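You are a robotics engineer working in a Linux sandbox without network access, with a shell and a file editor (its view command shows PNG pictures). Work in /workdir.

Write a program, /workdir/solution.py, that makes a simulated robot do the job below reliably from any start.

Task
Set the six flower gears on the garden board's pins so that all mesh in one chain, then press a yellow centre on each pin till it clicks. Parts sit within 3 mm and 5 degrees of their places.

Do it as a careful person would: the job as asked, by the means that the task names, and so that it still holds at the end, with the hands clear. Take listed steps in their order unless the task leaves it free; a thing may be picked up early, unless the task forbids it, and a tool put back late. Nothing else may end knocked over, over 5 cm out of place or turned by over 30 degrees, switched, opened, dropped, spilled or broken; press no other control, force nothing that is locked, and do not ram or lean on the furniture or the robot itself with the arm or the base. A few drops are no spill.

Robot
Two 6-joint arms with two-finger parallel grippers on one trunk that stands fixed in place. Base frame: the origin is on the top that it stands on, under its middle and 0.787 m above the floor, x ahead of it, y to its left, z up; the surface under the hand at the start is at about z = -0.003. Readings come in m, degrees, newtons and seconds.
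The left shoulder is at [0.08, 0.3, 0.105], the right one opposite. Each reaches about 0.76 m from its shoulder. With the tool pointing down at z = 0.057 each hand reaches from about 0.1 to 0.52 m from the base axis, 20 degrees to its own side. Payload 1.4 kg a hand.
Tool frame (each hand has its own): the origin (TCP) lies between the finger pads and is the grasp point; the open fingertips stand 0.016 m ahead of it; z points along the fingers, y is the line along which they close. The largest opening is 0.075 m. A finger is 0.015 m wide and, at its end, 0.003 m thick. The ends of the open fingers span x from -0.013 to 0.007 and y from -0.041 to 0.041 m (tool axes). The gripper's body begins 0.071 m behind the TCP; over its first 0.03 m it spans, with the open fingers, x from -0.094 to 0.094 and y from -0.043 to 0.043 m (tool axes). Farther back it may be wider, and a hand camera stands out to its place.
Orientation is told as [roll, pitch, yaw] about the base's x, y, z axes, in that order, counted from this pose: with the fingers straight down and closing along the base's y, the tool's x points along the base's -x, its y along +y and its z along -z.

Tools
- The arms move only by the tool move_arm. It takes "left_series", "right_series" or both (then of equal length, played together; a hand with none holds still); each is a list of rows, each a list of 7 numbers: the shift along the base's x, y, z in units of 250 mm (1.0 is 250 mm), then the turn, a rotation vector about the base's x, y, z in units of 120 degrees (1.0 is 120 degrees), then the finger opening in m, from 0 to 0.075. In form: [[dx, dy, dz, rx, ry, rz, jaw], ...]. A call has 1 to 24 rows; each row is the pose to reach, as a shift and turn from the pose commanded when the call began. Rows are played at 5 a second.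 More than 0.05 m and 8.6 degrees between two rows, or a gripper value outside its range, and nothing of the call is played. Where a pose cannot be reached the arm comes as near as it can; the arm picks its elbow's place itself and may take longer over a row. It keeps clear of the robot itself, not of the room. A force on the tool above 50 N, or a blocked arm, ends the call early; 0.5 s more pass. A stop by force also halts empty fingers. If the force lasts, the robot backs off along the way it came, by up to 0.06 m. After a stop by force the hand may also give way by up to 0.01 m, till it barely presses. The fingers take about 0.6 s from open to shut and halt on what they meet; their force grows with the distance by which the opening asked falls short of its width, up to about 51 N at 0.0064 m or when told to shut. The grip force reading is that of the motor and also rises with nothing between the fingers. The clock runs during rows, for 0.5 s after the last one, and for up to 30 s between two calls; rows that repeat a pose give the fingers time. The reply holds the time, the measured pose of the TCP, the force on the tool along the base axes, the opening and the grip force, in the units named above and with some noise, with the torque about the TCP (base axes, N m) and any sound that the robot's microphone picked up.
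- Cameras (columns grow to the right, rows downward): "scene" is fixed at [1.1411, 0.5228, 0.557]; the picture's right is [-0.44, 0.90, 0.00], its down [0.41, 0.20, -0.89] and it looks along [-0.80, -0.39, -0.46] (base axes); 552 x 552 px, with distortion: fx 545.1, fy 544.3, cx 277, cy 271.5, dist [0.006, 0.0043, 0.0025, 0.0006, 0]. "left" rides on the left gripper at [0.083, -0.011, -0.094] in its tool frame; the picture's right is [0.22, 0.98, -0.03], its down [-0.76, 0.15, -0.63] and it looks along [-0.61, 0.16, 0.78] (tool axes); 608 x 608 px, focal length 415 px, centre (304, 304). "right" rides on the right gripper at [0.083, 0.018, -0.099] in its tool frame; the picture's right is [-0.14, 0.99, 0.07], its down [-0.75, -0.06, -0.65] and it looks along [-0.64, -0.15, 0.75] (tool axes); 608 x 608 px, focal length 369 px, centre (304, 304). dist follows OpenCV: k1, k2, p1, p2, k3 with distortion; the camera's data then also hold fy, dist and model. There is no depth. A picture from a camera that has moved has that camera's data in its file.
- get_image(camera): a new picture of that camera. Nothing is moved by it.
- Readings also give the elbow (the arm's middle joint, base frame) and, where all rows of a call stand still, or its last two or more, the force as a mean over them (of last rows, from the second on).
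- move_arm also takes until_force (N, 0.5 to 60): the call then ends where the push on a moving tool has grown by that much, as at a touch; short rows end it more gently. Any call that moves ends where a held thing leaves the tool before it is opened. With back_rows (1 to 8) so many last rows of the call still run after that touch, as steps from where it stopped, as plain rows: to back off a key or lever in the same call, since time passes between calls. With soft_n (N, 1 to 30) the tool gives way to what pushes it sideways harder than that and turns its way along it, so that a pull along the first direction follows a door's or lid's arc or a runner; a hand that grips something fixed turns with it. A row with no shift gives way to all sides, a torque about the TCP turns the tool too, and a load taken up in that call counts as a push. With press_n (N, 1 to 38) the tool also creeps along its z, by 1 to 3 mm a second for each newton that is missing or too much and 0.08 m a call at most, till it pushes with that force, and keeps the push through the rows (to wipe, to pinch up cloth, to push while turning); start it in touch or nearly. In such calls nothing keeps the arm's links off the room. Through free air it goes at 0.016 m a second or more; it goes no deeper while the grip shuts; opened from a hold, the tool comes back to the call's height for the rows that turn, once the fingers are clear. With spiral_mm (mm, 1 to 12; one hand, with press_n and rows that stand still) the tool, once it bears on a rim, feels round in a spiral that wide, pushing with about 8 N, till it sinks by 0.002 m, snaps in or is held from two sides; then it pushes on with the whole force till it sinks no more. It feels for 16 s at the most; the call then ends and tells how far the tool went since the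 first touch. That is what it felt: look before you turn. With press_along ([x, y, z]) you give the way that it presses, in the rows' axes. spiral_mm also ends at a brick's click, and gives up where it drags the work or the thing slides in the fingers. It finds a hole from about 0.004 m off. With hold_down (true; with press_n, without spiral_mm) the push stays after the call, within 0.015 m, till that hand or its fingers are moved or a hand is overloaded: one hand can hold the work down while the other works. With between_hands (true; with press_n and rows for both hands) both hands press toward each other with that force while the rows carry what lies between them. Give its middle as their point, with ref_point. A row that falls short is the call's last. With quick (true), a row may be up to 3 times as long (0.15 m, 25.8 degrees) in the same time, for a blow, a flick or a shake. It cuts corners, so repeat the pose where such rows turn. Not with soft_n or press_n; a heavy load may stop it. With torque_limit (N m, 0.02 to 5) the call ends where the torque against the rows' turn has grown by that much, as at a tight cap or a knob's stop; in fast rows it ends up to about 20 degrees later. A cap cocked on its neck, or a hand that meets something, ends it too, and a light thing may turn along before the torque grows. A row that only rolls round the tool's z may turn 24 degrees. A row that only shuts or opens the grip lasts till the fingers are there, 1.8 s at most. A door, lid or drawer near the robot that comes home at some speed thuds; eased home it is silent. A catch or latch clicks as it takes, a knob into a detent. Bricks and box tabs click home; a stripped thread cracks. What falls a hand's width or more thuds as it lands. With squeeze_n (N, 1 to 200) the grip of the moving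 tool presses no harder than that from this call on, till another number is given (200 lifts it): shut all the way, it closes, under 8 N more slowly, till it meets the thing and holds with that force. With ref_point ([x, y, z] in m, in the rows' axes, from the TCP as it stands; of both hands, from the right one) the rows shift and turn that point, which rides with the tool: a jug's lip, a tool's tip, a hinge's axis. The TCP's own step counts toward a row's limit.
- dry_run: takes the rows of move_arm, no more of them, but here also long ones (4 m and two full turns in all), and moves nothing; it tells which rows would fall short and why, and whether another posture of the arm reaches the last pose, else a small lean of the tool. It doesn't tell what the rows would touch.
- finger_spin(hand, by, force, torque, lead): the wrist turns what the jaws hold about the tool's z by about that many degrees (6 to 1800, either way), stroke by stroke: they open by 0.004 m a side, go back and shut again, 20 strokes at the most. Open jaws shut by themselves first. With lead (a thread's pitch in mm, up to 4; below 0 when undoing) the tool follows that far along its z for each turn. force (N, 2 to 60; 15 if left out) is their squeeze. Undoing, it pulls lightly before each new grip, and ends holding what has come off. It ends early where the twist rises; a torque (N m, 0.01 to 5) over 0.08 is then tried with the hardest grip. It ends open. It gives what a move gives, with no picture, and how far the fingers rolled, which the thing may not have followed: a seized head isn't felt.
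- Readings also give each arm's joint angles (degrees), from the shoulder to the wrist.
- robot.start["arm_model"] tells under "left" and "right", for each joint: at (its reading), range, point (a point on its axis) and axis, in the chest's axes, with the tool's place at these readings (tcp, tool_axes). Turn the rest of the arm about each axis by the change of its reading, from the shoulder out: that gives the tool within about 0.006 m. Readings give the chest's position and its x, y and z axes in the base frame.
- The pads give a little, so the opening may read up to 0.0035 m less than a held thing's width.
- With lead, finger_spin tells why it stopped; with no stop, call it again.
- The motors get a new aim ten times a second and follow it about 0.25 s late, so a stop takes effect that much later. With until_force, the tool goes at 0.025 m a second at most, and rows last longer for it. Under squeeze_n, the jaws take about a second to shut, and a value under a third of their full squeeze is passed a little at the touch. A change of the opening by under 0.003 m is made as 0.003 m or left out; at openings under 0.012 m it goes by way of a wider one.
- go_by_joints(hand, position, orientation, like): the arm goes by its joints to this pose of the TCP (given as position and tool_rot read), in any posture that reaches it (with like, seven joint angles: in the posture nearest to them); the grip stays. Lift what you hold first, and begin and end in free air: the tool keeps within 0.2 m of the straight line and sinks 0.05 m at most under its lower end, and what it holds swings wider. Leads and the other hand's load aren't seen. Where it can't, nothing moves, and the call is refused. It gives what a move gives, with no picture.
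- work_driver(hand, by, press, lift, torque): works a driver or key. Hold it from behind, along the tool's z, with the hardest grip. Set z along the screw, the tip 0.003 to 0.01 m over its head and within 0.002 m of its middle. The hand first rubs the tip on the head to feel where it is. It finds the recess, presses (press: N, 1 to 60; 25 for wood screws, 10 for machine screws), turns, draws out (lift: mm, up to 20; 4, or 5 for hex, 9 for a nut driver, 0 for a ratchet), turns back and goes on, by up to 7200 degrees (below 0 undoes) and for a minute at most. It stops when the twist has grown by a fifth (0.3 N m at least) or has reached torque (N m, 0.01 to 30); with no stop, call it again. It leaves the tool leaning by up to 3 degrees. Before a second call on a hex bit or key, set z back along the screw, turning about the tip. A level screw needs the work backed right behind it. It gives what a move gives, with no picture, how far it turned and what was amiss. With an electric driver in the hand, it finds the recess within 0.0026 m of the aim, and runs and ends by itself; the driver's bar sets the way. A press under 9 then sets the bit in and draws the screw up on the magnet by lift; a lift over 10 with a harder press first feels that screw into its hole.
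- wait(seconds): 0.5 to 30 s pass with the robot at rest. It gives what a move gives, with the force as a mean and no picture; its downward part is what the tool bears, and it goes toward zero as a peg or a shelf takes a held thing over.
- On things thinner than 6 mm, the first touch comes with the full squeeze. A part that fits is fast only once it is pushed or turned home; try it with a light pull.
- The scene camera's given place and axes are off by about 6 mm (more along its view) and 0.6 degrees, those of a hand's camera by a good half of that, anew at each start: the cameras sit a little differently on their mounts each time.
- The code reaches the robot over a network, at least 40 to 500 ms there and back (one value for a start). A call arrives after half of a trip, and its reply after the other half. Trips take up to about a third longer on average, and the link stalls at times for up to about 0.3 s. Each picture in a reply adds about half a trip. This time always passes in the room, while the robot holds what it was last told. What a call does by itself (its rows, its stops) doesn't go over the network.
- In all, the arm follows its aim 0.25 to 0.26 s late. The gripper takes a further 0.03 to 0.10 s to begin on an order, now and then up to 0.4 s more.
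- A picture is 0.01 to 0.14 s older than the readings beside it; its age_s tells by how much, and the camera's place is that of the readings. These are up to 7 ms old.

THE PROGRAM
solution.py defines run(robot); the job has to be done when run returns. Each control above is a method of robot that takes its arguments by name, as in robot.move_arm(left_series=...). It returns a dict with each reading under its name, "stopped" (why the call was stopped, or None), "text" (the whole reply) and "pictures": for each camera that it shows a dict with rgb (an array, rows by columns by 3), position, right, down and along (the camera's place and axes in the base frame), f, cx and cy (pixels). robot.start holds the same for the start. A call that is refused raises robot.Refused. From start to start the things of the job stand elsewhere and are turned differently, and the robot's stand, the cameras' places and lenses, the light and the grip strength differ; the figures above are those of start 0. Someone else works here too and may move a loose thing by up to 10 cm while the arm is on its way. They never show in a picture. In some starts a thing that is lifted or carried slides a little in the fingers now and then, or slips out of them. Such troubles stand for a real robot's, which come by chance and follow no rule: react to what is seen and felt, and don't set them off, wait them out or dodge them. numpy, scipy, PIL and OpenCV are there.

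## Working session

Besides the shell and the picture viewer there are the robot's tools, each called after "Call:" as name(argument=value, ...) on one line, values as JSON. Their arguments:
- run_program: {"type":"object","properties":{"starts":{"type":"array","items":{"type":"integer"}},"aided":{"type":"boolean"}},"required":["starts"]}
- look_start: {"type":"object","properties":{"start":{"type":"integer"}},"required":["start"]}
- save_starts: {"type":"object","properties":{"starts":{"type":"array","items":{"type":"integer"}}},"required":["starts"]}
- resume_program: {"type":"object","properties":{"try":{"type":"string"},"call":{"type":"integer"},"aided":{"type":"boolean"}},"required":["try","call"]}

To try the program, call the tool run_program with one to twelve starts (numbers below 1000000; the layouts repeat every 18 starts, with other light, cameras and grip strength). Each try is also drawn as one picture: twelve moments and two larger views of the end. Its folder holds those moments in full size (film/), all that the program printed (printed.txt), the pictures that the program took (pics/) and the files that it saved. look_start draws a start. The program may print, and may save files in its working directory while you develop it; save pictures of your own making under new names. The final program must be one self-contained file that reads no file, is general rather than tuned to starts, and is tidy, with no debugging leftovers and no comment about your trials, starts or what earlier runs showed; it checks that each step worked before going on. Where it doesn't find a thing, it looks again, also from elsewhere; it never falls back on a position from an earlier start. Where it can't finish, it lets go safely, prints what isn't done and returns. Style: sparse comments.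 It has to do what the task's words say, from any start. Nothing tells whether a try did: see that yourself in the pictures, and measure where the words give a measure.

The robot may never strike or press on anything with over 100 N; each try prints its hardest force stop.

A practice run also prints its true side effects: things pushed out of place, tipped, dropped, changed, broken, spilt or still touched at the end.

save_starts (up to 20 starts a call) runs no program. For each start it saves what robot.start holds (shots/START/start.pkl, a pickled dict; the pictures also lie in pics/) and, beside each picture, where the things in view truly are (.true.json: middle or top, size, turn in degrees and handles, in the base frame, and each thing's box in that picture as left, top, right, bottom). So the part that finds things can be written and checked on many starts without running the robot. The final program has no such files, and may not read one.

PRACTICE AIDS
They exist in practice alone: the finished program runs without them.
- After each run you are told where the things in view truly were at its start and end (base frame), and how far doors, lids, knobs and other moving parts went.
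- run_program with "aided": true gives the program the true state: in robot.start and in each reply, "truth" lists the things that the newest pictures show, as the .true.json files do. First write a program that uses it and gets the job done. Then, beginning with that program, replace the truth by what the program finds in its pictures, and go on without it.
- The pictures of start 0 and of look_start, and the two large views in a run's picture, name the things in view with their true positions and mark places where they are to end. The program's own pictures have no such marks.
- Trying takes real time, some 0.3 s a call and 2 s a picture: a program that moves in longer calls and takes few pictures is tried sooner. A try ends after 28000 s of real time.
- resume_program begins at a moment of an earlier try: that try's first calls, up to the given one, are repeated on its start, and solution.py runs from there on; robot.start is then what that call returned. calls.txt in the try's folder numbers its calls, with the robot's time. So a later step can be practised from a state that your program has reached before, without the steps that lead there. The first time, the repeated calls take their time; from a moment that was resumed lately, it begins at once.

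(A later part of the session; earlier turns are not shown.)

```bash
cd /workdir && cat src/kin.py src/view.py; ls runs | tail -20; df -h /workdir | tail -1
```

```text
"""Sets six flower gears on the garden board's pins so that they mesh, then clicks a yellow centre onto each pin.

The hand cameras survey the table and map the board, and the arms are calibrated against that map.
Every pick and placement is then steered by the hand's camera and checked with it.
"""
import math
from contextlib import suppress
from copy import copy
from functools import lru_cache
from itertools import permutations, product
from types import SimpleNamespace as Record

import cv2
import numpy as np

UP = np.array([0.0, 0.0, 1.0])
FINGERS_DOWN = np.diag([-1.0, 1.0, -1.0])
RAD = math.pi / 180
MM = 0.001


class Trouble(Exception):
    """A step that did not work."""


# ---------------------------------------------------------------- geometry

def length(v):
    return np.linalg.norm(v, axis=-1)


def unit(v):
    return np.asarray(v, float) / (length(v)[..., None] + 1e-12)


def wrap(angle, period=360.0):
    return (angle + period / 2) % period - period / 2


def bearing(v):
    return math.atan2(v[1], v[0]) / RAD


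def rot(v):
    return cv2.Rodrigues(np.asarray(v, float))[0]


def rotvec(R):
    return cv2.Rodrigues(np.ascontiguousarray(R))[0].ravel()


def spin(degrees):
    return rot(UP * degrees * RAD)


def frame(R=None, p=(0, 0, 0)):
    T = np.eye(4)
    if R is not None:
        T[:3, :3] = R
    T[:3, 3] = p
    return T


def inv(T):
    return frame(T[:3, :3].T, -T[:3, :3].T @ T[:3, 3])


def apply(T, p):
    return np.asarray(p, float) @ T[:3, :3].T + T[:3, 3]


def nudged(T, x):
    return T @ frame(rot(x[3:6]), x[:3])


def raised(T, height):
    return frame(None, UP * height) @ T


def levelled(T, height):
    """T set upright about the point at that height on its axis."""
    return frame(spin(bearing(T[:, 0])), apply(T, UP * height) - UP * height)


def slant(T):
    return math.acos(np.clip(T[2, 2], -1, 1)) / RAD


def circle(count, start=0.0):
    a = start + np.arange(count) * 2 * math.pi / count
    return np.c_[np.cos(a), np.sin(a), np.zeros(count)]


def box(xs, ys, zs):
    return np.array([[x, y, z] for x in xs for y in ys for z in zs], float)


def cylinder(radius, low, high, x=0.0):
    return np.vstack([circle(16) * radius + [x, 0, z] for z in (low, high)])


def flat3(xy, z=0.0):
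    xy = np.asarray(xy, float)[..., :2]
    return np.concatenate([xy, np.full(xy.shape[:-1] + (1,), z)], -1)


def tool_axes(yaw, lean):
    """Fingers down, leaning outward by lean, facing yaw (degrees)."""
    return spin(yaw) @ rot([0, -lean * RAD, 0]) @ FINGERS_DOWN


def fit(residuals, x, rounds=6, eps=1e-5):
    """Gauss-Newton; residuals(x) gives (data under a Cauchy loss, priors)."""
    x = np.array(x, float)
    for _ in range(rounds):
        data, prior = residuals(x)
        r = np.r_[data, prior]
        J = np.array([np.concatenate(residuals(x + d)) - r for d in np.eye(len(x)) * eps]).T / eps
        w = np.r_[1 / (1 + (data / 2) ** 2), np.ones(len(prior))]
        H = J.T @ (J * w[:, None]) + 1e-9 * np.eye(len(x))
        step = np.linalg.solve(H, -J.T @ (w * r))
        x += step
        if step @ H @ step < 0.01:
            break
    return x, np.linalg.inv(H)


class Chain:
    """One arm's kinematics; angles in degrees."""
    JOINTS = [0, 1, 3, 4, 5, 6]
    # Joint offsets (degrees), sag (degrees per N m), the foot's shift and tilt, and the gripper's seat on the wrist.
    ERROR_SPREAD = np.r_[1, 0.5, 0.5, 3.5, 2, 3, 0.04, 0.08, 0.15, 0.5, 16 * MM, 8 * MM, 4 * MM, 0.4 * RAD, 0.9 * RAD,
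                         [0.3 * MM] * 3, [0.3 * RAD] * 3]
    SAG = np.array([0.05, 0.11, 0.23, 0.4])

    def __init__(self, model, chest):
        self.at = np.array(model["at"])[self.JOINTS]
        self.range = np.array(model["range"], float)[self.JOINTS]
        self.point = np.array(model["point"])[self.JOINTS] + chest
        self.axis = unit(np.array(model["axis"])[self.JOINTS])
        self.skew = np.cross(np.eye(3), self.axis[:, None])
        u, _, vt = np.linalg.svd(np.array(model["tool_axes"]).T)
        self.tool = frame(u @ vt, np.array(model["tcp"]) + chest)
        self.foot = flat3(self.point[0])

    def forward(self, q):
        """The tool's pose, and each joint's place and axis."""
        a = ((q - self.at) * RAD)[:, None, None]
        turns = np.eye(3) + np.sin(a) * self.skew + (1 - np.cos(a)) * (self.skew @ self.skew)
        R, t, points, axes = np.eye(3), np.zeros(3), np.empty((6, 3)), np.empty((6, 3))
        for j in range(6):
            points[j], axes[j] = R @ self.point[j] + t, R @ self.axis[j]
            R = R @ turns[j]
            t = points[j] - R @ self.point[j]
        return frame(R, t) @ self.tool, points, axes

    def motions(self, q):
        """The tool's pose, and its shift and turn per radian of each joint."""
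        T, points, axes = self.forward(q)
        arm = T[:3, 3] - points
        return T, np.hstack([axes[:, [1, 2, 0]] * arm[:, [2, 0, 1]] - axes[:, [2, 0, 1]] * arm[:, [1, 2, 0]], axes])

    def solve(self, T, q):
        weight = np.array([1, 1, 1, 0.2, 0.2, 0.2])
        for _ in range(20):
            now, J = self.motions(q)
            e = np.concatenate([T[:3, 3] - now[:3, 3], rotvec(T[:3, :3] @ now[:3, :3].T)]) * weight
            if e @ e < 1e-9:
                return q
            J = J * weight
            step = J @ np.linalg.solve(J.T @ J + 1e-5 * np.eye(6), e) / RAD
            new = np.clip(q + step * min(1.0, 30 / np.abs(step).max()), self.range[:, 0] - 2, self.range[:, 1] + 2)
            if np.abs(new - q).max() < 1e-4:
                break
            q = new
        return None

    def offsets(self, q, error):
        T, p, axes = self.forward(q)
        centres = np.array([(p[1] + p[2]) / 2, (p[2] + p[3]) / 2, p[4], apply(T, [-0.04, 0, -0.09])])
        weights = np.array([12, 9, 7, 8])[:, None]
        levers = [((centres[j - 1:] - p[j]) * weights[j - 1:]).sum(0) for j in (1, 2, 3, 4)]
        torques = np.array([a[1] * m[0] - a[0] * m[1] for a, m in zip(axes[1:5], levers)])
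        return error[:6] + np.r_[0, (error[6:10] + self.SAG) * torques, 0]

    def stand(self, error):
        R = rot([error[13], error[14], 0])
        return frame(R, self.foot - R @ self.foot + error[10:13])

    def true_pose(self, q, error):
        return self.stand(error) @ nudged(self.forward(q + self.offsets(q, error))[0], error[15:])

    def readings_for(self, goal, error, near):
        true = self.solve(inv(self.stand(error)) @ goal @ inv(nudged(frame(), error[15:])), near)
        return None if true is None else true - self.offsets(true - error[:6], error)


# ---------------------------------------------------------------- pictures

def sample(image, uv):
    flat = np.nan_to_num(uv.reshape(-1, 2)).astype(np.float32)
    count = len(flat)
    grid = np.zeros((count // 1024 + 1, 1024, 2), np.float32)
    grid.reshape(-1, 2)[:count] = flat
    out = cv2.remap(image, grid, None, cv2.INTER_LINEAR, borderMode=cv2.BORDER_REPLICATE)
    return out.reshape((-1,) + image.shape[2:])[:count].reshape(uv.shape[:-1] + image.shape[2:])


def peak(response, steps, reach=1.5):
    """Sub-pixel place and height of the maximum along the last axis."""
    top = response.max(-1, keepdims=True)
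    near = np.abs(steps - steps[response.argmax(-1)][..., None]) <= reach
    w = np.maximum(response - 0.6 * top, 0) * near + 1e-9 * near
    return (w * steps).sum(-1) / w.sum(-1), top[..., 0]


def blur(image, sigma):
    return cv2.GaussianBlur(image, (0, 0), sigma)


def grow(mask, radius):
    disc = cv2.getStructuringElement(cv2.MORPH_ELLIPSE, (2 * radius + 1,) * 2)
    return cv2.dilate(mask.astype(np.uint8), disc) > 0


def shrink(mask, radius):
    return ~grow(~mask, radius)


@lru_cache(maxsize=4)
def developed(data, shape):
    """A picture smoothed, and its hue, saturation and value; few are kept, to save memory."""
    smooth = blur(np.frombuffer(data, np.uint8).reshape(shape).astype(np.float32), 0.7)
    return smooth, *cv2.split(cv2.cvtColor(blur(smooth, 0.8), cv2.COLOR_RGB2HSV))


class View:
    smooth, hue, sat, val = (property(lambda self, k=k: developed(*self.raw)[k]) for k in range(4))

    def __init__(self, picture, arm=None):
        self.arm, self.q = arm, arm and arm.q
        rgb = np.asarray(picture["rgb"], np.uint8)
        self.raw, self.size = (rgb.tobytes(), rgb.shape), np.array(rgb.shape[1::-1])
        self.f = np.array([picture["f"], picture.get("fy", picture["f"])])
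        self.centre = np.array([picture["cx"], picture["cy"]]) - 0.5
        u, _, vt = np.linalg.svd(np.array([picture["right"], picture["down"], picture["along"]]).T)
        self.pose = frame(u @ vt, picture["position"])
        self.clear = np.ones(rgb.shape[:2], bool)

    def update(self):
        self.pose = self.arm.pose(self.q) @ self.arm.mount

    def pixels(self, p):
        return self.f * p[..., :2] / np.maximum(p[..., 2:], 1e-3) + self.centre

    def project(self, p):
        return self.pixels(apply(inv(self.pose), p))

    def rays(self, uv):
        return flat3((np.asarray(uv, float) - self.centre) / self.f, 1.0)

    def on_plane(self, uv, z, pose=None):
        pose = self.pose if pose is None else pose
        d = self.rays(uv) @ pose[:3, :3].T
        return pose[:3, 3] + d * (z - pose[2, 3]) / np.minimum(d[..., 2:], -1e-3)

    def lookup(self, mask, uv, margin=2):
        inside = ((uv >= margin) & (uv <= self.size - 1 - margin)).all(-1)
        ij = np.clip(np.round(uv), 0, self.size - 1).astype(int)
        return inside & mask[ij[..., 1], ij[..., 0]]

    def sees(self, uv, margin=2):
        return self.lookup(self.clear, uv, margin)

    def cover(self, hulls):
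        """Mask of convex bodies, each given by its corners in the camera's frame."""
        mask = np.zeros(self.clear.shape, np.uint8)
        for hull in hulls:
            hull = hull[hull[:, 2] > 0.01]
            if len(hull) > 2:
                cv2.fillConvexPoly(mask, cv2.convexHull(np.round(self.pixels(hull)).astype(np.int32)), 1)
        return mask > 0

    def hide(self, hulls):
        self.clear = self.clear & ~grow(self.cover(hulls), 3)

    def normals(self, p, tangent):
        uv = self.pixels(p)
        t = self.pixels(p + 1e-4 * tangent) - uv
        t /= np.linalg.norm(t, axis=-1, keepdims=True) + 1e-12
        return uv, np.stack([t[..., 1], -t[..., 0]], -1)


# ---------------------------------------------------------------- the gripper in its own camera

FINGER_OUTLINE = np.array([[-33.4, 0.75, -15], [-7, 0, 16.5], [5.25, 0, 15.5], [5.25, 2.5, 16.1], [5.1, 6.3, -4]]) * MM
FINGER_SECTIONS = [(16.5, -7, 5.5, 3), (-16, -35, 6, 9), (-50, -60, 9, 27), (-75, -68, 10, 26)]


def gripper_hulls(width):
    sections = [box((back, front), (0, thick), (z,)) * MM + [0, width / 2, 0]
                for z, back, front, thick in FINGER_SECTIONS]
    fingers = [np.vstack(pair) * [1, side, 1] for pair in zip(sections, sections[1:]) for side in (1, -1)]
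    return fingers + [box((-0.07, 0.012), (-0.055, 0.055), (-0.068, -0.12))]


def find_mount(view, mount, width):
    """The camera's true place on the gripper, from the outline of the fingers."""
    shares = [np.linspace(0.1, 0.9, n)[:, None] for n in (14, 6, 4, 12)]
    pieces = list(zip(FINGER_OUTLINE, FINGER_OUTLINE[1:], shares))
    outline = np.vstack([a + t * (b - a) for a, b, t in pieces]) + [0, width / 2, 0]
    tangent = np.vstack([unit(b - a) + 0 * t for a, b, t in pieces])
    outline, tangent = np.array([outline, outline * [1, -1, 1]]), np.array([tangent, tangent * [-1, 1, -1]])
    grey = view.smooth.mean(2)
    level = np.log(grey + 20)
    shifts = np.mgrid[-26:27, -26:27].reshape(2, -1).T[:, None]
    steps = np.arange(-4, 4.1, 0.25)
    x = np.zeros(6)
    for coarse in (True, False, False):
        to_camera = inv(nudged(mount, x))
        uv, n = view.normals(apply(to_camera, outline), tangent @ to_camera[:3, :3].T)
        for k in range(2 if coarse else 0):
            contrast = sample(level, uv[k] + shifts + 2 * n[k]) - sample(level, uv[k] + shifts - 2 * n[k])
            uv[k] += shifts[np.minimum(contrast, 0.5).sum(1).argmax()]
        line = uv[..., None, :] + steps[:, None] * n[..., None, :]
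        offset, _ = peak(sample(grey, line + 0.7 * n[..., None, :]) - sample(grey, line - 0.7 * n[..., None, :]), steps)
        edge = uv + offset[..., None] * n

        def residuals(y):
            miss = ((view.pixels(apply(inv(nudged(mount, y)), outline)) - edge) * n).sum(-1)
            return miss.ravel() / 0.5, y / [0.003, 0.003, 0.005, 0.006, 0.006, 0.006]

        x, _ = fit(residuals, x)
    return nudged(mount, x), np.abs(residuals(x)[0]).mean()
023_start105
023_start106
023_start107
023_start108
023_start109
023_start110
023_start111
024_start104
024_start112
024_start113
024_start114
024_start115
024_start116
025_start114
025_start117
025_start118
025_start119
025_start120
025_start121
025_start16
/dev/vda        252G   14G   68G  17% /
```

```bash
cd /workdir && cat src/board.py; cat lib.py t45.py t34.py
```

```text
# ---------------------------------------------------------------- the board

# Sizes are those of a set whose gears have a module of 5 mm; the set's scale is measured.
PRINT_HALF = np.array([146.7, 81.85]) * MM
WASHER_RADIUS, WASHER_HEIGHT = 8.5 * MM, 1.0 * MM
PIN_RADIUS, PIN_HEIGHT, BOARD_HEIGHT = 3.8 * MM, 32.8 * MM, 25 * MM
DARK, LIGHT, WASHER = 0, 1, 2


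def greenness(rgb):
    return (rgb[..., 1] - np.maximum(rgb[..., 0], rgb[..., 2])) / (rgb[..., 1] + 15)


def looks_green(view):
    return (view.hue > 70) & (view.hue < 148) & (view.sat > 0.18)


def print_mask(view, region):
    """The board's green print, where it reaches into region, and how green it is."""
    green = greenness(blur(view.smooth, 0.8))
    seed = region & view.clear & looks_green(view)
    if seed.sum() < 300:
        return np.zeros_like(seed), 0.0
    level = np.median(green[seed])
    mask = shrink((green > 0.35 * level) & (view.hue < 158) & (view.sat > 0.45 * np.median(view.sat[seed])), 1)
    count, labels = cv2.connectedComponents((grow(mask, 1) & view.clear).astype(np.uint8))
    inside, area = np.bincount(labels[seed], minlength=count), np.bincount(labels.ravel())
    keep = (inside > 100) & (inside > 0.3 * area)
    keep[0] = False
    return keep[labels], level


def print_edges(view, mask):
    contours, _ = cv2.findContours(mask.astype(np.uint8), cv2.RETR_EXTERNAL, cv2.CHAIN_APPROX_NONE)
    rims = [c[:, 0].astype(float) for c in contours if len(c) > 30]
    if not rims:
        return np.zeros((0, 2)), np.zeros((0, 2))
    uv = np.vstack(rims)[::5]
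    t = np.vstack([np.roll(c, -5, 0) - np.roll(c, 5, 0) for c in rims])[::5]
    length = np.linalg.norm(t, axis=1, keepdims=True) + 1e-9
    n = np.c_[-t[:, 1], t[:, 0]] / length
    steps = np.arange(-3, 3.1, 0.25)
    line = uv[:, None] + steps[:, None] * n[:, None]
    tint = view.smooth[..., 1] - view.smooth[..., 0]
    offset, height = peak(sample(tint, line - n[:, None]) - sample(tint, line + n[:, None]), steps)
    good = (sample(tint, uv + 3 * n) < 0) & view.sees(uv + 4 * n, 3) & view.sees(uv - 4 * n, 3)
    good &= (height > 8) & (length[:, 0] > 9)
    return (uv + offset[:, None] * n)[good], n[good]


def maxima(response, floor, spacing):
    rows, cols = np.nonzero((response > floor) & (response >= cv2.dilate(response, np.ones((spacing, spacing)))))
    order = np.argsort(-response[rows, cols])
    return np.c_[cols, rows][order]


def mesh_distances(colours):
    teeth = np.array([GEARS[colour][0] for colour in colours])
    return (teeth[1:] + teeth[:-1]) * MODULE / 2


def board_doubt(sight):
    """How far the board's pose may be off by this sight: shifts and turns in its own axes."""
    R, p = sight.camera[:3, :3], sight.camera[:3, 3]
    J = np.block([[R, np.cross(p, R.T).T], [np.zeros((3, 3)), R]])
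    return np.sqrt(np.diag(J @ sight.cov @ J.T))


def print_rectangle(view, near):
    """The area, pose and scale of the green print round the point near, from this view alone."""
    mask, _ = print_mask(view, view.cover([apply(inv(view.pose), near + 0.12 * circle(12))]))
    grid = near + flat3(np.stack(np.meshgrid(*[np.arange(-0.26, 0.26, 0.002)] * 2), -1))
    points = grid[view.lookup(mask, view.project(grid))]
    if len(points) < 500:
        return 0.0, None, None
    centre, size, angle = cv2.minAreaRect(points[:, :2].astype(np.float32))
    pose = frame(spin(angle + 90 * (size[0] < size[1])), [*centre, near[2]])
    return len(points) * 0.002 ** 2, pose, max(size) / 2 / PRINT_HALF[0]


class Board:
    """A map of the board's top (outline, flecks, washers) that a camera is located against."""

    def __init__(self, pose, scale):
        self.pose, self.scale, self.pin_height = pose, scale, PIN_HEIGHT
        self.half, self.lost = PRINT_HALF * scale, False
        self.marks, self.kinds = np.zeros((0, 3)), np.zeros(0, int)
        self.pins, self.colours = np.zeros((0, 3)), []

    def rescale(self, factor):
        self.scale, self.half = self.scale * factor, self.half * factor
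        self.marks, self.pins, self.pin_height = self.marks * factor, self.pins * factor, self.pin_height * factor

    def beyond(self, points):
        return (np.abs(apply(inv(self.pose), points)[..., :2]) - self.half).max(-1)

    def share_seen(self, view):
        uv = view.project(apply(self.pose, box(*[np.linspace(-h, h, 9) for h in self.half], (0,))))
        return view.sees(uv).mean()

    def place(self, sight):
        """Lays the board level where the sight has it."""
        seen = sight.view.pose @ inv(sight.camera)
        middle = np.vstack([self.marks[sight.index], sight.view.on_plane(sight.edges[0][::20], 0, sight.camera)]).mean(0)
        R = spin(bearing(seen[:3, 0]))
        self.pose, self.lost = frame(R, flat3(apply(seen, middle) - R @ middle, self.pose[2, 3])), False

    def choose_pins(self, sights):
        """Takes the pins from the map and gives each the gear that its neighbours' distances call for, in chain order."""
        votes = self.votes * (self.kinds == WASHER) * (np.abs(self.marks[:, 1]) < 0.67 * self.half[1])
        if (votes > 0).sum() < len(GEARS):
            raise Trouble("not all pins of the board are in view")
        pins = flat3(self.marks[np.argsort(-votes)[:len(GEARS)]])
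        pins = pins[np.argsort(pins[:, 0])]

        def misfit(colours):
            return np.abs(length(np.diff(pins, axis=0)) - self.scale * mesh_distances(colours)).max()

        colours = min(permutations(GEARS), key=misfit)
        if misfit(colours) > 1.2 * MM:
            raise Trouble("the gears don't fit the pins as they were seen")
        order = -1 if colours[0] == CRANKED else 1
        self.pins, self.colours = pins[::order], colours[::order]
        heights = np.concatenate([self.pin_heights(sight) for sight in sights])
        self.pin_height = np.median(heights) if len(heights) > 3 else PIN_HEIGHT * self.scale
        dbg('pins', self.colours, misfit(colours) / MM, len(heights), self.scale, self.part_scale().round(3).tolist())

    def part_scale(self):
        across = length(np.diff(self.pins, axis=0)).sum() / mesh_distances(self.colours).sum()
        return np.array([across, across, self.pin_height / PIN_HEIGHT])

    def pin_heights(self, sight):
        view, to_camera = sight.view, inv(sight.camera)
        tint, heights = view.smooth @ np.float32([-1, 2, -1]), np.arange(25, 42, 0.1) * MM
        away = self.pins + UP * PIN_HEIGHT - sight.camera[:3, 3]
        far_side = self.pins + unit(flat3(away)) * 0.85 * PIN_RADIUS * self.scale
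        line = view.pixels(apply(to_camera, far_side[:, None] + UP * heights[:, None]))
        up = unit(line[:, -1:] - line[:, :1])
        height, rise = peak(sample(tint, line + up) - sample(tint, line - up), heights, 1.2 * MM)
        return height[view.sees(line).all(1) & (rise > 10) & (length(line[:, -1] - line[:, 0]) > 11)]

    def rim_points(self, view, to_camera, image, centres, radii, count):
        """Steepest rise of image along spokes round each centre."""
        spokes = circle(count)
        line = view.pixels(apply(to_camera, centres[:, None, None] + spokes[:, None] * radii[:, None]))
        out = line[:, :, -1] - line[:, :, 0]
        out /= np.linalg.norm(out, axis=-1, keepdims=True) + 1e-9
        rise = sample(image, line + out[:, :, None]) - sample(image, line - out[:, :, None])
        radius, height = peak(rise * (1 - 30 * (radii - radii[0])), radii, 1.2 * MM)
        rim = spokes * radius[..., None]
        return rim[..., :2], height, view.pixels(apply(to_camera, centres[:, None] + rim)) + 2.5 * out

    def flecks(self, view, to_camera, mask, centres, sign):
        shade = sign * np.log(view.smooth @ np.float32([0.45, 0.35, 0.2]) + 10)
        good = np.ones(len(centres), bool)
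        for _ in range(2):
            rim, height, outside = self.rim_points(view, to_camera, shade, centres, np.arange(0.5, 9.5, 0.2) * MM, 20)
            x, y = rim[..., 0] / MM, rim[..., 1] / MM
            A = np.stack([x * x, x * y, y * y, x, y], -1)
            k = np.linalg.solve(A.transpose(0, 2, 1) @ A + 1e-9 * np.eye(5), A.sum(1)[..., None])
            miss = np.sqrt(((A @ k - 1) ** 2).mean((1, 2))) / 2
            a, b, c, d, e = k[..., 0].T
            det = np.maximum(4 * a * c - b * b, 1e-9)
            shift = np.c_[b * e - 2 * c * d, b * d - 2 * a * e] / det[:, None]
            good &= np.abs(shift).max(1) < 5
            centres = centres + flat3(np.clip(shift, -5, 5)) * MM
        typical = np.median(height, 1)
        good &= (miss < 0.075) & (typical > 0.03) & (height.min(1) > 0.25 * typical)
        good &= (view.lookup(mask, outside).mean(1) > 0.85) & view.sees(outside).all(1)
        return centres[good]

    def washers(self, view, to_camera, mask, centres):
        rgb = view.smooth
        tint = (2 * rgb[..., 1] - rgb[..., 0] - rgb[..., 2]) / blur(rgb[..., 1] + 10, 5)
        eye, size = inv(to_camera)[:3, 3], WASHER_RADIUS * self.scale
        spokes, found = circle(48)[:, :2], []
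        for centre in flat3(centres, WASHER_HEIGHT * self.scale / 2):
            for span in (0.35, 0.2):
                radii = size * np.linspace(1 - span, 1 + span, 31)
                rim, height, outside = (v[0] for v in self.rim_points(view, to_camera, tint, centre[None], radii, 48))
                use = view.lookup(mask, outside) & (spokes @ unit((centre - eye)[:2]) < 0.78)
                use &= height > max(0.03, 0.35 * np.percentile(height, 80))
                A, radius, w = np.c_[spokes, np.ones(48)], np.linalg.norm(rim, axis=1), use * 1.0
                for _ in range(4):
                    k = np.linalg.lstsq(A * w[:, None], radius * w, rcond=None)[0]
                    w = use / np.sqrt(1 + ((A @ k - radius) / (0.3 * MM)) ** 2)
                centre = centre + flat3(k)
            if (use & (np.abs(A @ k - radius) < 0.6 * MM)).sum() >= 27 and abs(k[2] / size - 1) < 0.15:
                found.append(centre)
        return np.array(found).reshape(-1, 3)

    def features(self, view, camera, mask):
        """Pixels and kinds of the flecks and washers in view."""
        step, corner = 0.8 * MM, -self.half - 0.02
        to_camera = inv(camera)
        grid = np.stack(np.meshgrid(*[np.arange(c, -c, step) for c in corner]), -1)
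        uv = view.pixels(apply(to_camera, flat3(grid)))
        top, green, seen = sample(view.smooth, uv), view.lookup(mask, uv).astype(np.float32), view.sees(uv)
        shade = np.log(top @ np.float32([0.45, 0.35, 0.2]) + 10)
        spot = (blur(shade, 2.2) - blur(shade, 5)) * (blur(green, 7) > 0.5) * seen
        r = np.hypot(*np.mgrid[-18:19, -18:19]) * step / (WASHER_RADIUS * self.scale)
        inner, outer = (r > 0.45) & (r < 0.9), (r > 1.15) & (r < 1.45)
        tint = np.clip((2 * top[..., 1] - top[..., 0] - top[..., 2]) / (top[..., 1] + 10), 0, None)
        tint = np.minimum(tint / (0.8 * np.median(tint[green > 0]) + 1e-6), 1) if green.any() else green
        ring = cv2.filter2D(tint * green, -1, outer / outer.sum()) - cv2.filter2D(tint, -1, inner / inner.sum())
        pixels, kinds = [], []
        for kind, response, floor in ((DARK, -spot, 0.02), (LIGHT, spot, 0.015), (WASHER, ring * seen, 0.35)):
            centres = flat3(corner + step * maxima(response, floor, 15 if kind == WASHER else 7)[:120])
            if len(centres) and kind == WASHER:
                centres = self.washers(view, to_camera, mask, centres[:12])
            elif len(centres):
                centres = self.flecks(view, to_camera, mask, centres, 1 if kind == DARK else -1)
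            for i, c in enumerate(centres):
                if i == 0 or np.linalg.norm(centres[:i] - c, axis=1).min() > 2 * MM:
                    pixels.append(view.pixels(apply(to_camera, c)))
                    kinds.append(kind)
        return np.array(pixels).reshape(-1, 2), np.array(kinds, int)

    def edge_misses(self, view, camera, uv, side, half=None):
        half = self.half if half is None else half
        ends = apply(inv(camera), flat3(np.array([[1, -1], [1, 1], [-1, 1], [-1, -1], [1, -1]]) * half))
        lines = np.cross(ends[:-1], ends[1:])
        lines *= view.f[0] / np.linalg.norm(lines[:, :2], axis=1, keepdims=True)
        return (view.rays(uv) * lines[side]).sum(1)

    def match_edges(self, view, camera, uv, n, slack):
        along = np.c_[-n[:, 1], n[:, 0]]
        p = view.on_plane(uv, 0, camera)
        t = view.on_plane(uv + along, 0, camera) - p
        facing = (np.arctan2(t[:, 1], t[:, 0]) / RAD + 90) / 90
        side = np.round(facing).astype(int) % 4
        good = (np.abs(facing - np.round(facing)) < 0.25) & ((np.abs(p[:, :2]) - self.half).max(1) < 0.02 + slack * MM)
        good &= np.abs(self.edge_misses(view, camera, uv, side)) < slack
        return uv[good], side[good]

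    def match_marks(self, view, camera, uv, kinds, slack):
        if not len(uv) or not len(self.marks):
            return np.zeros(0, int), np.zeros(0, int)
        gap = np.linalg.norm(uv[:, None] - view.pixels(apply(inv(camera), self.marks)), axis=2)
        gap[kinds[:, None] != self.kinds] = 1e9
        seen = np.nonzero(gap.min(1) < slack)[0]
        return seen, gap.argmin(1)[seen]

    def slides(self, view, camera, uv, kinds, reach):
        """Camera poses, slid along the board, that lay most features on the map."""
        points, options = view.on_plane(uv, 0, camera), []
        i, j = np.nonzero(kinds[:, None] == self.kinds)
        for turn in np.arange(-4, 4.1, 2) if len(i) else ():
            R, middle = rot(UP * turn * RAD), points.mean(0)
            turned = frame(R, middle - R @ middle)
            gaps = flat3(self.marks[j] - apply(turned, points)[i])
            gaps = gaps[np.linalg.norm(gaps, axis=1) < reach]
            if len(gaps):
                votes = np.exp(-(np.linalg.norm(gaps[:, None] - gaps, axis=2) / (2.5 * MM)) ** 2).sum(1)
                options.append((votes.max(), frame(None, gaps[votes.argmax()]) @ turned @ camera))
        return [pose for _, pose in sorted(options, key=lambda o: -o[0])[:2]]

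    def locate(self, view, guess, shift=0.005, turn=1.5, hints=()):
        """The camera's pose over the board, from a guess good to about shift (m) and turn (degrees).

        Each hint is a point in the board's frame and where it was seen in the camera's.
        """
        hinted, hints = np.reshape(hints, (-1, 2, 3)).transpose(1, 0, 2)
        corners = box(*[np.linspace(-h, h, 9) for h in self.half + shift], (0,))
        mask, _ = print_mask(view, view.cover([apply(inv(guess), corners)]))
        rim, normals = print_edges(view, mask)
        spread = np.r_[[shift] * 3, [turn * RAD] * 3]

        def solve(x, edges, marks, pixels, noise):
            def residuals(y):
                camera = nudged(guess, y)
                miss = (view.pixels(apply(inv(camera), marks)) - pixels).ravel()
                astray = (apply(camera, hints) - hinted).ravel() / (0.7 * MM)
                return np.r_[self.edge_misses(view, camera, *edges) / (noise + 0.8), miss / noise, astray], y / spread
            return fit(residuals, x, 4)

        x, none = np.zeros(6), np.zeros((0, 3))
        for slack in [s for s in (120, 60, 30, 15, 6) if s < 15 + 4000 * shift]:
            x, _ = solve(x, self.match_edges(view, nudged(guess, x), rim, normals, slack), none, none[:, :2], slack / 6)
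        rough = nudged(guess, x)
        uv, kinds = self.features(view, rough, mask)
        best = None
        for camera in [rough] + self.slides(view, rough, uv, kinds, 0.01 + 2 * shift):
            change = inv(guess) @ camera
            x = np.r_[change[:3, 3], rotvec(change[:3, :3])]
            for slack in (8, 4, 2):
                edges = self.match_edges(view, nudged(guess, x), rim, normals, slack + 0.5)
                seen, index = self.match_marks(view, nudged(guess, x), uv, kinds, slack)
                x, cov = solve(x, edges, self.marks[index], uv[seen], slack / 6)
            camera = nudged(guess, x)
            seen, index = self.match_marks(view, camera, uv, kinds, 1.5)
            if best is None or len(seen) > len(best.seen):
                best = Record(view=view, camera=camera, cov=cov, edges=edges, uv=uv, kinds=kinds, seen=seen, index=index)
            if len(seen) >= 0.8 * len(uv):
                break
        return best

    def recognise(self, view, pose, shift, turn):
        """The sight in a wide view of the board, which lies roughly at pose; None where too few marks agree."""
        sight = self.locate(view, self.locate(view, inv(pose) @ view.pose, shift, turn).camera, 0.01, 3)
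        return sight if len(sight.seen) >= max(6, 0.4 * len(sight.uv)) else None

    def absorb(self, sight):
        fresh = np.setdiff1d(np.arange(len(sight.uv)), self.match_marks(sight.view, sight.camera, sight.uv, sight.kinds, 4)[0])
        for i in fresh:
            z = WASHER_HEIGHT * self.scale / 2 if sight.kinds[i] == WASHER else 0.0
            mark = sight.view.on_plane(sight.uv[i], z, sight.camera)
            if (np.abs(mark[:2]) < self.half).all():
                self.marks, self.kinds = np.vstack([self.marks, mark]), np.r_[self.kinds, sight.kinds[i]]

    def adjust(self, sights, least):
        """Bundle adjustment of the map and the sights; drops marks seen in fewer than least sights."""
        def rematch():
            for s in sights:
                s.seen, s.index = self.match_marks(s.view, s.camera, s.uv, s.kinds, 3)
            return np.bincount(np.concatenate([s.index for s in sights]), minlength=len(self.marks))

        keep = rematch() >= least
        self.marks, self.kinds = self.marks[keep], self.kinds[keep]
        self.votes = rematch()
        size = 2 * len(self.marks) + 1
        for _ in range(3):
            H, g, blocks = np.eye(size) / 0.01 ** 2, np.zeros(size), []
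            H[-1, -1] = 1 / (0.5 * MM) ** 2
            for s in sights:
                def misses(x):
                    camera = nudged(s.camera, x)
                    marks = s.view.pixels(apply(inv(camera), self.marks[s.index] + [x[6], x[7], 0])) - s.uv[s.seen]
                    edges = self.edge_misses(s.view, camera, *s.edges, self.half + [0, x[8]])
                    return np.r_[marks.ravel() / 0.3, edges / 1.2, x[:3] / 0.02, x[3:6] / 0.1]

                r = misses(np.zeros(9))
                w = 1 / np.sqrt(1 + (r / 2) ** 2)
                J = np.array([misses(d) - r for d in np.eye(9) * 1e-6]).T / 1e-6 * w[:, None]
                shared, rows = np.zeros((len(r), size)), np.arange(2 * len(s.index))
                shared[:, -1] = J[:, 8]
                for k in (0, 1):
                    shared[rows, 2 * np.repeat(s.index, 2) + k] = J[rows, 6 + k]
                own = np.linalg.pinv(J[:, :6])
                reduced = shared - J[:, :6] @ (own @ shared)
                H, g = H + reduced.T @ reduced, g - reduced.T @ (r * w)
                blocks.append((own, r * w, shared))
            step = np.linalg.solve(H, g)
            self.marks = self.marks + flat3(step[:-1].reshape(-1, 2))
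            self.half = self.half + [0, step[-1]]
            for s, (own, r, shared) in zip(sights, blocks):
                s.camera, s.cov = nudged(s.camera, -own @ (r + shared @ step)), own @ own.T
import pickle,glob,os,time,sys
from mont import mont
VERB=[1]
def dbg(*a):
    if VERB[0]: print(*[round(x,3) if isinstance(x,float) else x for x in a])
for _n in ('kin','view','board','parts','arm','room','job'):
    if os.path.exists(f'/workdir/src/{_n}.py'): exec(compile(open(f'/workdir/src/{_n}.py').read(),f'src/{_n}.py','exec'))
np.set_printoptions(precision=2,suppress=True,linewidth=170)
def probe(run):
    D=pickle.load(open(f'runs/{run}/log.pkl','rb')); L=D['log']; M={}
    for l in L:
        if l['tag']=='scene': continue
        if l['tag']=='start':
            v=View(l['pic'])
            m0=inv(l['T'])@v.pose; m,ok=find_mount(v,m0,l['width']); M[l['side']]=(m0,m)
            assert ok<1.2
        l['M']=M[l['side']]
    return L
def mkview(l):
    v=View(l['pic']); m0,m=l['M']
    v.tool=v.pose@inv(m0); v.pose=v.tool@m; v.mount=m
    v.clear=~grow(v.cover([apply(inv(m),h) for h in gripper_hulls(l['width'])]),3)
    return v
def outline(im,mask,col=(255,0,0)):
    cs,_=cv2.findContours(mask.astype('uint8'),cv2.RETR_LIST,cv2.CHAIN_APPROX_NONE); cv2.drawContours(im,cs,-1,col,1); return im
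class Fake:
    class Refused(Exception): pass
    def __init__(s,start): s.start=start
    def get_image(s,camera): return {'pictures':{camera:s.pic}}
def replay(run,calibrated=False):
    D=pickle.load(open(f'runs/{run}/log.pkl','rb')); R=Fake(D['start']); arms={s:Arm(R,s) for s in('left','right')}
    def view(i):
        l=D['log'][i]; a=arms[l['side']]; a.q=l['q']; a.width=l['width']; R.pic=dict(l['pic'])
        if R.pic['rgb'].ndim<3: R.pic['rgb']=cv2.imdecode(R.pic['rgb'],-1)
        if calibrated: a.error=l['error']; a.mount=l['mount']
        v=a.look(); v.log=l; v.number=i; return v
    return D,list(arms.values()),view
def truths(D):
    T={}
    for l in [D['start']]+D['log']:
        for t in l.get('truth') or []: T[(t['name'],str(t.get('centre')))]=t
    return list(T.values())
View.rgb=property(lambda s:np.frombuffer(s.raw[0],np.uint8).reshape(s.raw[1]).copy())
dbg.note=lambda *a,**k:None
from lib import *
# story of detours with the true state of the nearest loose centre
import re
r=sys.argv[1]; D=pickle.load(open(f'runs/{r}/log.pkl','rb')); a=int(sys.argv[2]) if len(sys.argv)>2 else 0; z=int(sys.argv[3]) if len(sys.argv)>3 else 9999
for line in open(f'runs/{r}/dbg.txt'):
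    w=line.split()
    if not w[0].isdigit() or not a<=int(w[0])<=z: continue
    s=re.sub(r"[(),']",'',line.strip()).replace('yellow centre','cap').replace('np.int64','')
    if w[2]=='see':
        l=D['log'][int(w[3])]
        if 'approach' not in l['tag']: continue
        v=np.array(l['pic']['position'])+0.17*np.array(l['pic']['along'])
        t=[t for t in l['truth'] if t['name']=='flower centre' and t['tilt']>5]
        t=t and min(t,key=lambda t:length(v-t['centre']))
        if t: print('   ',' '.join(s.split()[2:]),'TRUE',t['centre'],t['tilt'])
    elif re.search('TROUBLE|found y|DETOUR',line): print(s[:44] if 'found' in s else s[:80])
from lib import *
# re-run see_grip/see_board on logged views
dbg.note=lambda *a,**k:None
def rebuild(r,upto):
    D,arms,view=replay(r,True); b=Board(frame(),1); vars(b).update(D['board'])
    job=Job.__new__(Job); job.arms=arms; job.room=room=Room(arms); job.gears={}; job.caps={}; room.board=b; job.load=None
    room.gears=[Gear(c,b.part_scale()) for c in b.colours]; room.cap=Cap(b.part_scale()); P={p.name:p for p in room.gears+[room.cap]}
    room.table=b.pose[2,3]-BOARD_HEIGHT*b.pin_height/PIN_HEIGHT
    for l in D['log'][:upto+1]:
        if l.get('released'):
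            it=Item(P[l.get('done') or l['part']]); it.seat=l['seat']; room.items.append(it)
            if 'gear' in l['part']: job.gears[room.gears.index(it.part)]=it
    v=view(upto); l=v.log; v.arm.held=P.get(l['held']); v.arm.grip=l['grip']
    for k in range(upto,-1,-1):
        if 'camera' in D['log'][k]:
            b.pose=view(k).pose@inv(D['log'][k]['camera']); break
    return job,view(upto)
if __name__=='__main__':
  for a in sys.argv[1:]:
    if '_' in a: r=a; continue
    job,v=rebuild(r,int(a)); t=time.time()
    try:
        if v.arm.held: job.see_grip(v.arm,v)
        job.see_board(v.arm,v)
    except Trouble as e: print(e)
    print(a,'%.2fs'%(time.time()-t))
```

```bash
cd /workdir && cp -r src src_old6 && cat t52.py; echo ------; cat t26.py; ls -la *.pkl; cat crop.py
```

```text
from lib import *
S=sum([pickle.load(open(f'v/f{k}.pkl','rb')) for k in (1,2)],[]); S=[s for s in S if len(s['F'])>1]
P=lambda x:np.percentile(x,[0,5,50,95,100]).round(2) if len(x) else ''
for near in (1,0):
  for true in (0,90,180):
    Z=[s for s in S if (s['d']<0.24)==near and 90*round(s['tilt']/90)==true]; print('near',near,'true',true,len(Z))
    for form in (0,90,180):
        B=np.array([max(s['F'][s['F'][:,0]==form],key=lambda f:f[1]) for s in Z if (s['F'][:,0]==form).any()]); sh=B[:,3]>0.3
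        print('   form',form,'q',P(B[:,1]),'maxhole',P(B[:,5]),'bore',P(B[sh,4]),'ring',P(B[sh,6]))
def decide(F,neg,pos,k):
    best=None
    for turn,q,seen,sh,bore,mx,ring,size in F:
        if sh>0.3: q*=np.interp(bore,pos,(0.6,1.1))
        elif sh<0.1: q*=np.interp(mx,neg,(1,0.6))
        if best is None or q*(1 if turn==best[0] else k*seen)>best[1]: best=turn,q
    return best
print()
for cfg in [((.12,.3),(.05,.3),.95),((.35,.5),(.15,.4),.95),((.35,.5),(.15,.4),.9),((.35,.5),(.15,.4),.85),((.35,.5),(.15,.4),.8)]:
    C={}
    for s in S:
        t,q=decide(s['F'],*cfg); true=90*round(s['tilt']/90); key=(int(s['d']<.24),true,int(t) if q>.55 else None)
        if key[2]!=true: C[key]=C.get(key,0)+1
    print(cfg,C)
------
from lib import *
from dump import things
PINS=flat3(np.array([[103,-34],[67,17],[28,-10],[-7,25],[-48,-12],[-98,30]])*MM)
dbg.note=lambda view,**k: view.log.update(k)
def mk(part,P):
    i=Item(part); i.pose=P; return i
def world(s):
    start=pickle.load(open(f'shots/{s}/start.pkl','rb')); job=Job(Fake(start)); room=job.room; T=things(s)
    t=[t for t in T if t['name']=='garden board'][0]; S=t['size'][0]/0.3; room.table=t['foot_top_z'][0]
    b=room.board=Board(frame(spin(t['yaw']),[*t['centre'][:2],room.table+0.025]),S); b.pins=PINS*S; b.colours=('purple','pink','white','orange','blue','red')
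    room.gears=[Gear(c,b.part_scale()) for c in b.colours]; room.cap=Cap(b.part_scale())
    for t in T:
        if 'size' not in t: continue
        n=t['name']; P=frame(spin(t.get('yaw',0)),[*t['centre'][:2],t['foot_top_z'][0]])
        if 'flower gear' in n: room.items.append(mk(room.gears[b.colours.index(n.split()[0])],P))
        elif n=='flower centre': room.items.append(mk(room.cap,P))
        elif t['size'][2]>0.06 and n!='garden board': room.clutter.append(solid(t['centre'],t['foot_top_z'][1]+0.02,0.01,np.array(t['size'][:2])/2,t['yaw']))
    return job
def tell(job,kind,pin):
    t=time.time()
    try: p=job.best_plan(kind,pin)
    except Trouble: return None,'FAIL(%.0fs)'%(time.time()-t)
    return p,'%s%d/%d'%(p.text[0][0],p.text[1],p.text[2])+('' if p.final else 'D%d(%.0fs)'%(slant(p.end)+.5,time.time()-t))
if __name__=='__main__':
  VERB[0]=0; rng=np.random.default_rng(0)
  for s in map(int,sys.argv[1:]):
    job=world(s); room=job.room; o=[]; t0=time.time()
    for pin,g in enumerate(room.gears):
        it=[i for i in room.items if i.part is g]
        if not it: it=[mk(g,None)]; room.items+=it; o.append('?')
        else: o.append(tell(job,g,pin)[1]); room.vacated.append(it[0].pose[:3,3])
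        it[0].seat=inv(room.board.pose)@job.target(it[0],pin).poses[0]; job.gears[pin]=it[0]
    o.append('|')
    caps=[i for i in room.items if i.part is room.cap]
    for pin in range(len(caps)-1):
        p,t=tell(job,room.cap,pin); o.append(t)
        if p: p.item.seat=inv(room.board.pose)@job.target(p.item,pin).poses[0]; job.caps[pin]=p.item
        else: break
    left=[i for i in caps if i.seat is None]; it=left[0]; room.items=[i for i in room.items if i not in left[1:]]
    for turn in (1,2):
        o.append('|')
        while True:
            xy=np.array([rng.uniform(.2,.58),rng.uniform(-.45,.55),room.table])
            if room.board.beyond(xy)>0.03: break
        it.part=room.cap.forms[turn]; it.pose=frame(spin(rng.uniform(0,360)),xy); o.append(str(xy[:2].round(2)))
        for k in range(5):
            P=it.pose; p,t=tell(job,room.cap,5); o.append(t)
            if not p: it.pose=P; o.append(str((P[:3,3].round(3),len(room.free_spots(it)),len(job.holds(it,0)))))
            if not p or p.final: break
            if slant(p.end)>30: it.part=room.cap.forms[it.part.turn//90-1]; it.pose=frame(spin(bearing(p.end[:,1])-90),flat3(p.end[:3,3],room.table+.005 if room.board.beyond(p.end[:3,3])>0 else room.board.pose[2,3]))
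            else: it.pose=p.end
    print(s,' '.join(o),'%.0fs'%(time.time()-t0),flush=True)
-rw-r--r-- 1 agent agent 81453043 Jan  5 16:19 capset6221.pkl
-rw-r--r-- 1 agent agent 67485298 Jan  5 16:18 capset6222.pkl
-rw-r--r-- 1 agent agent 67815809 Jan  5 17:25 turnset.pkl
from lib import *
# crop.py run i j k ... : crops round the fingertips
ims=[];names=[]
for a in sys.argv[1:]:
    if '_' in a: D=pickle.load(open(f'runs/{a}/log.pkl','rb'))
    else:
        l=D['log'][int(a)]; im=cv2.imdecode(l['pic']['rgb'],-1); p=apply(inv(l['mount']),[0,0,0.025]); u,v=(l['pic']['f']*p[:2]/p[2]+304).astype(int)
        ims.append(cv2.resize(im[v-100:v+70,u-85:u+85],None,fx=2,fy=2,interpolation=cv2.INTER_CUBIC)); names.append(a)
mont(ims,'v/a.png',min(len(ims),4),None,names)
```

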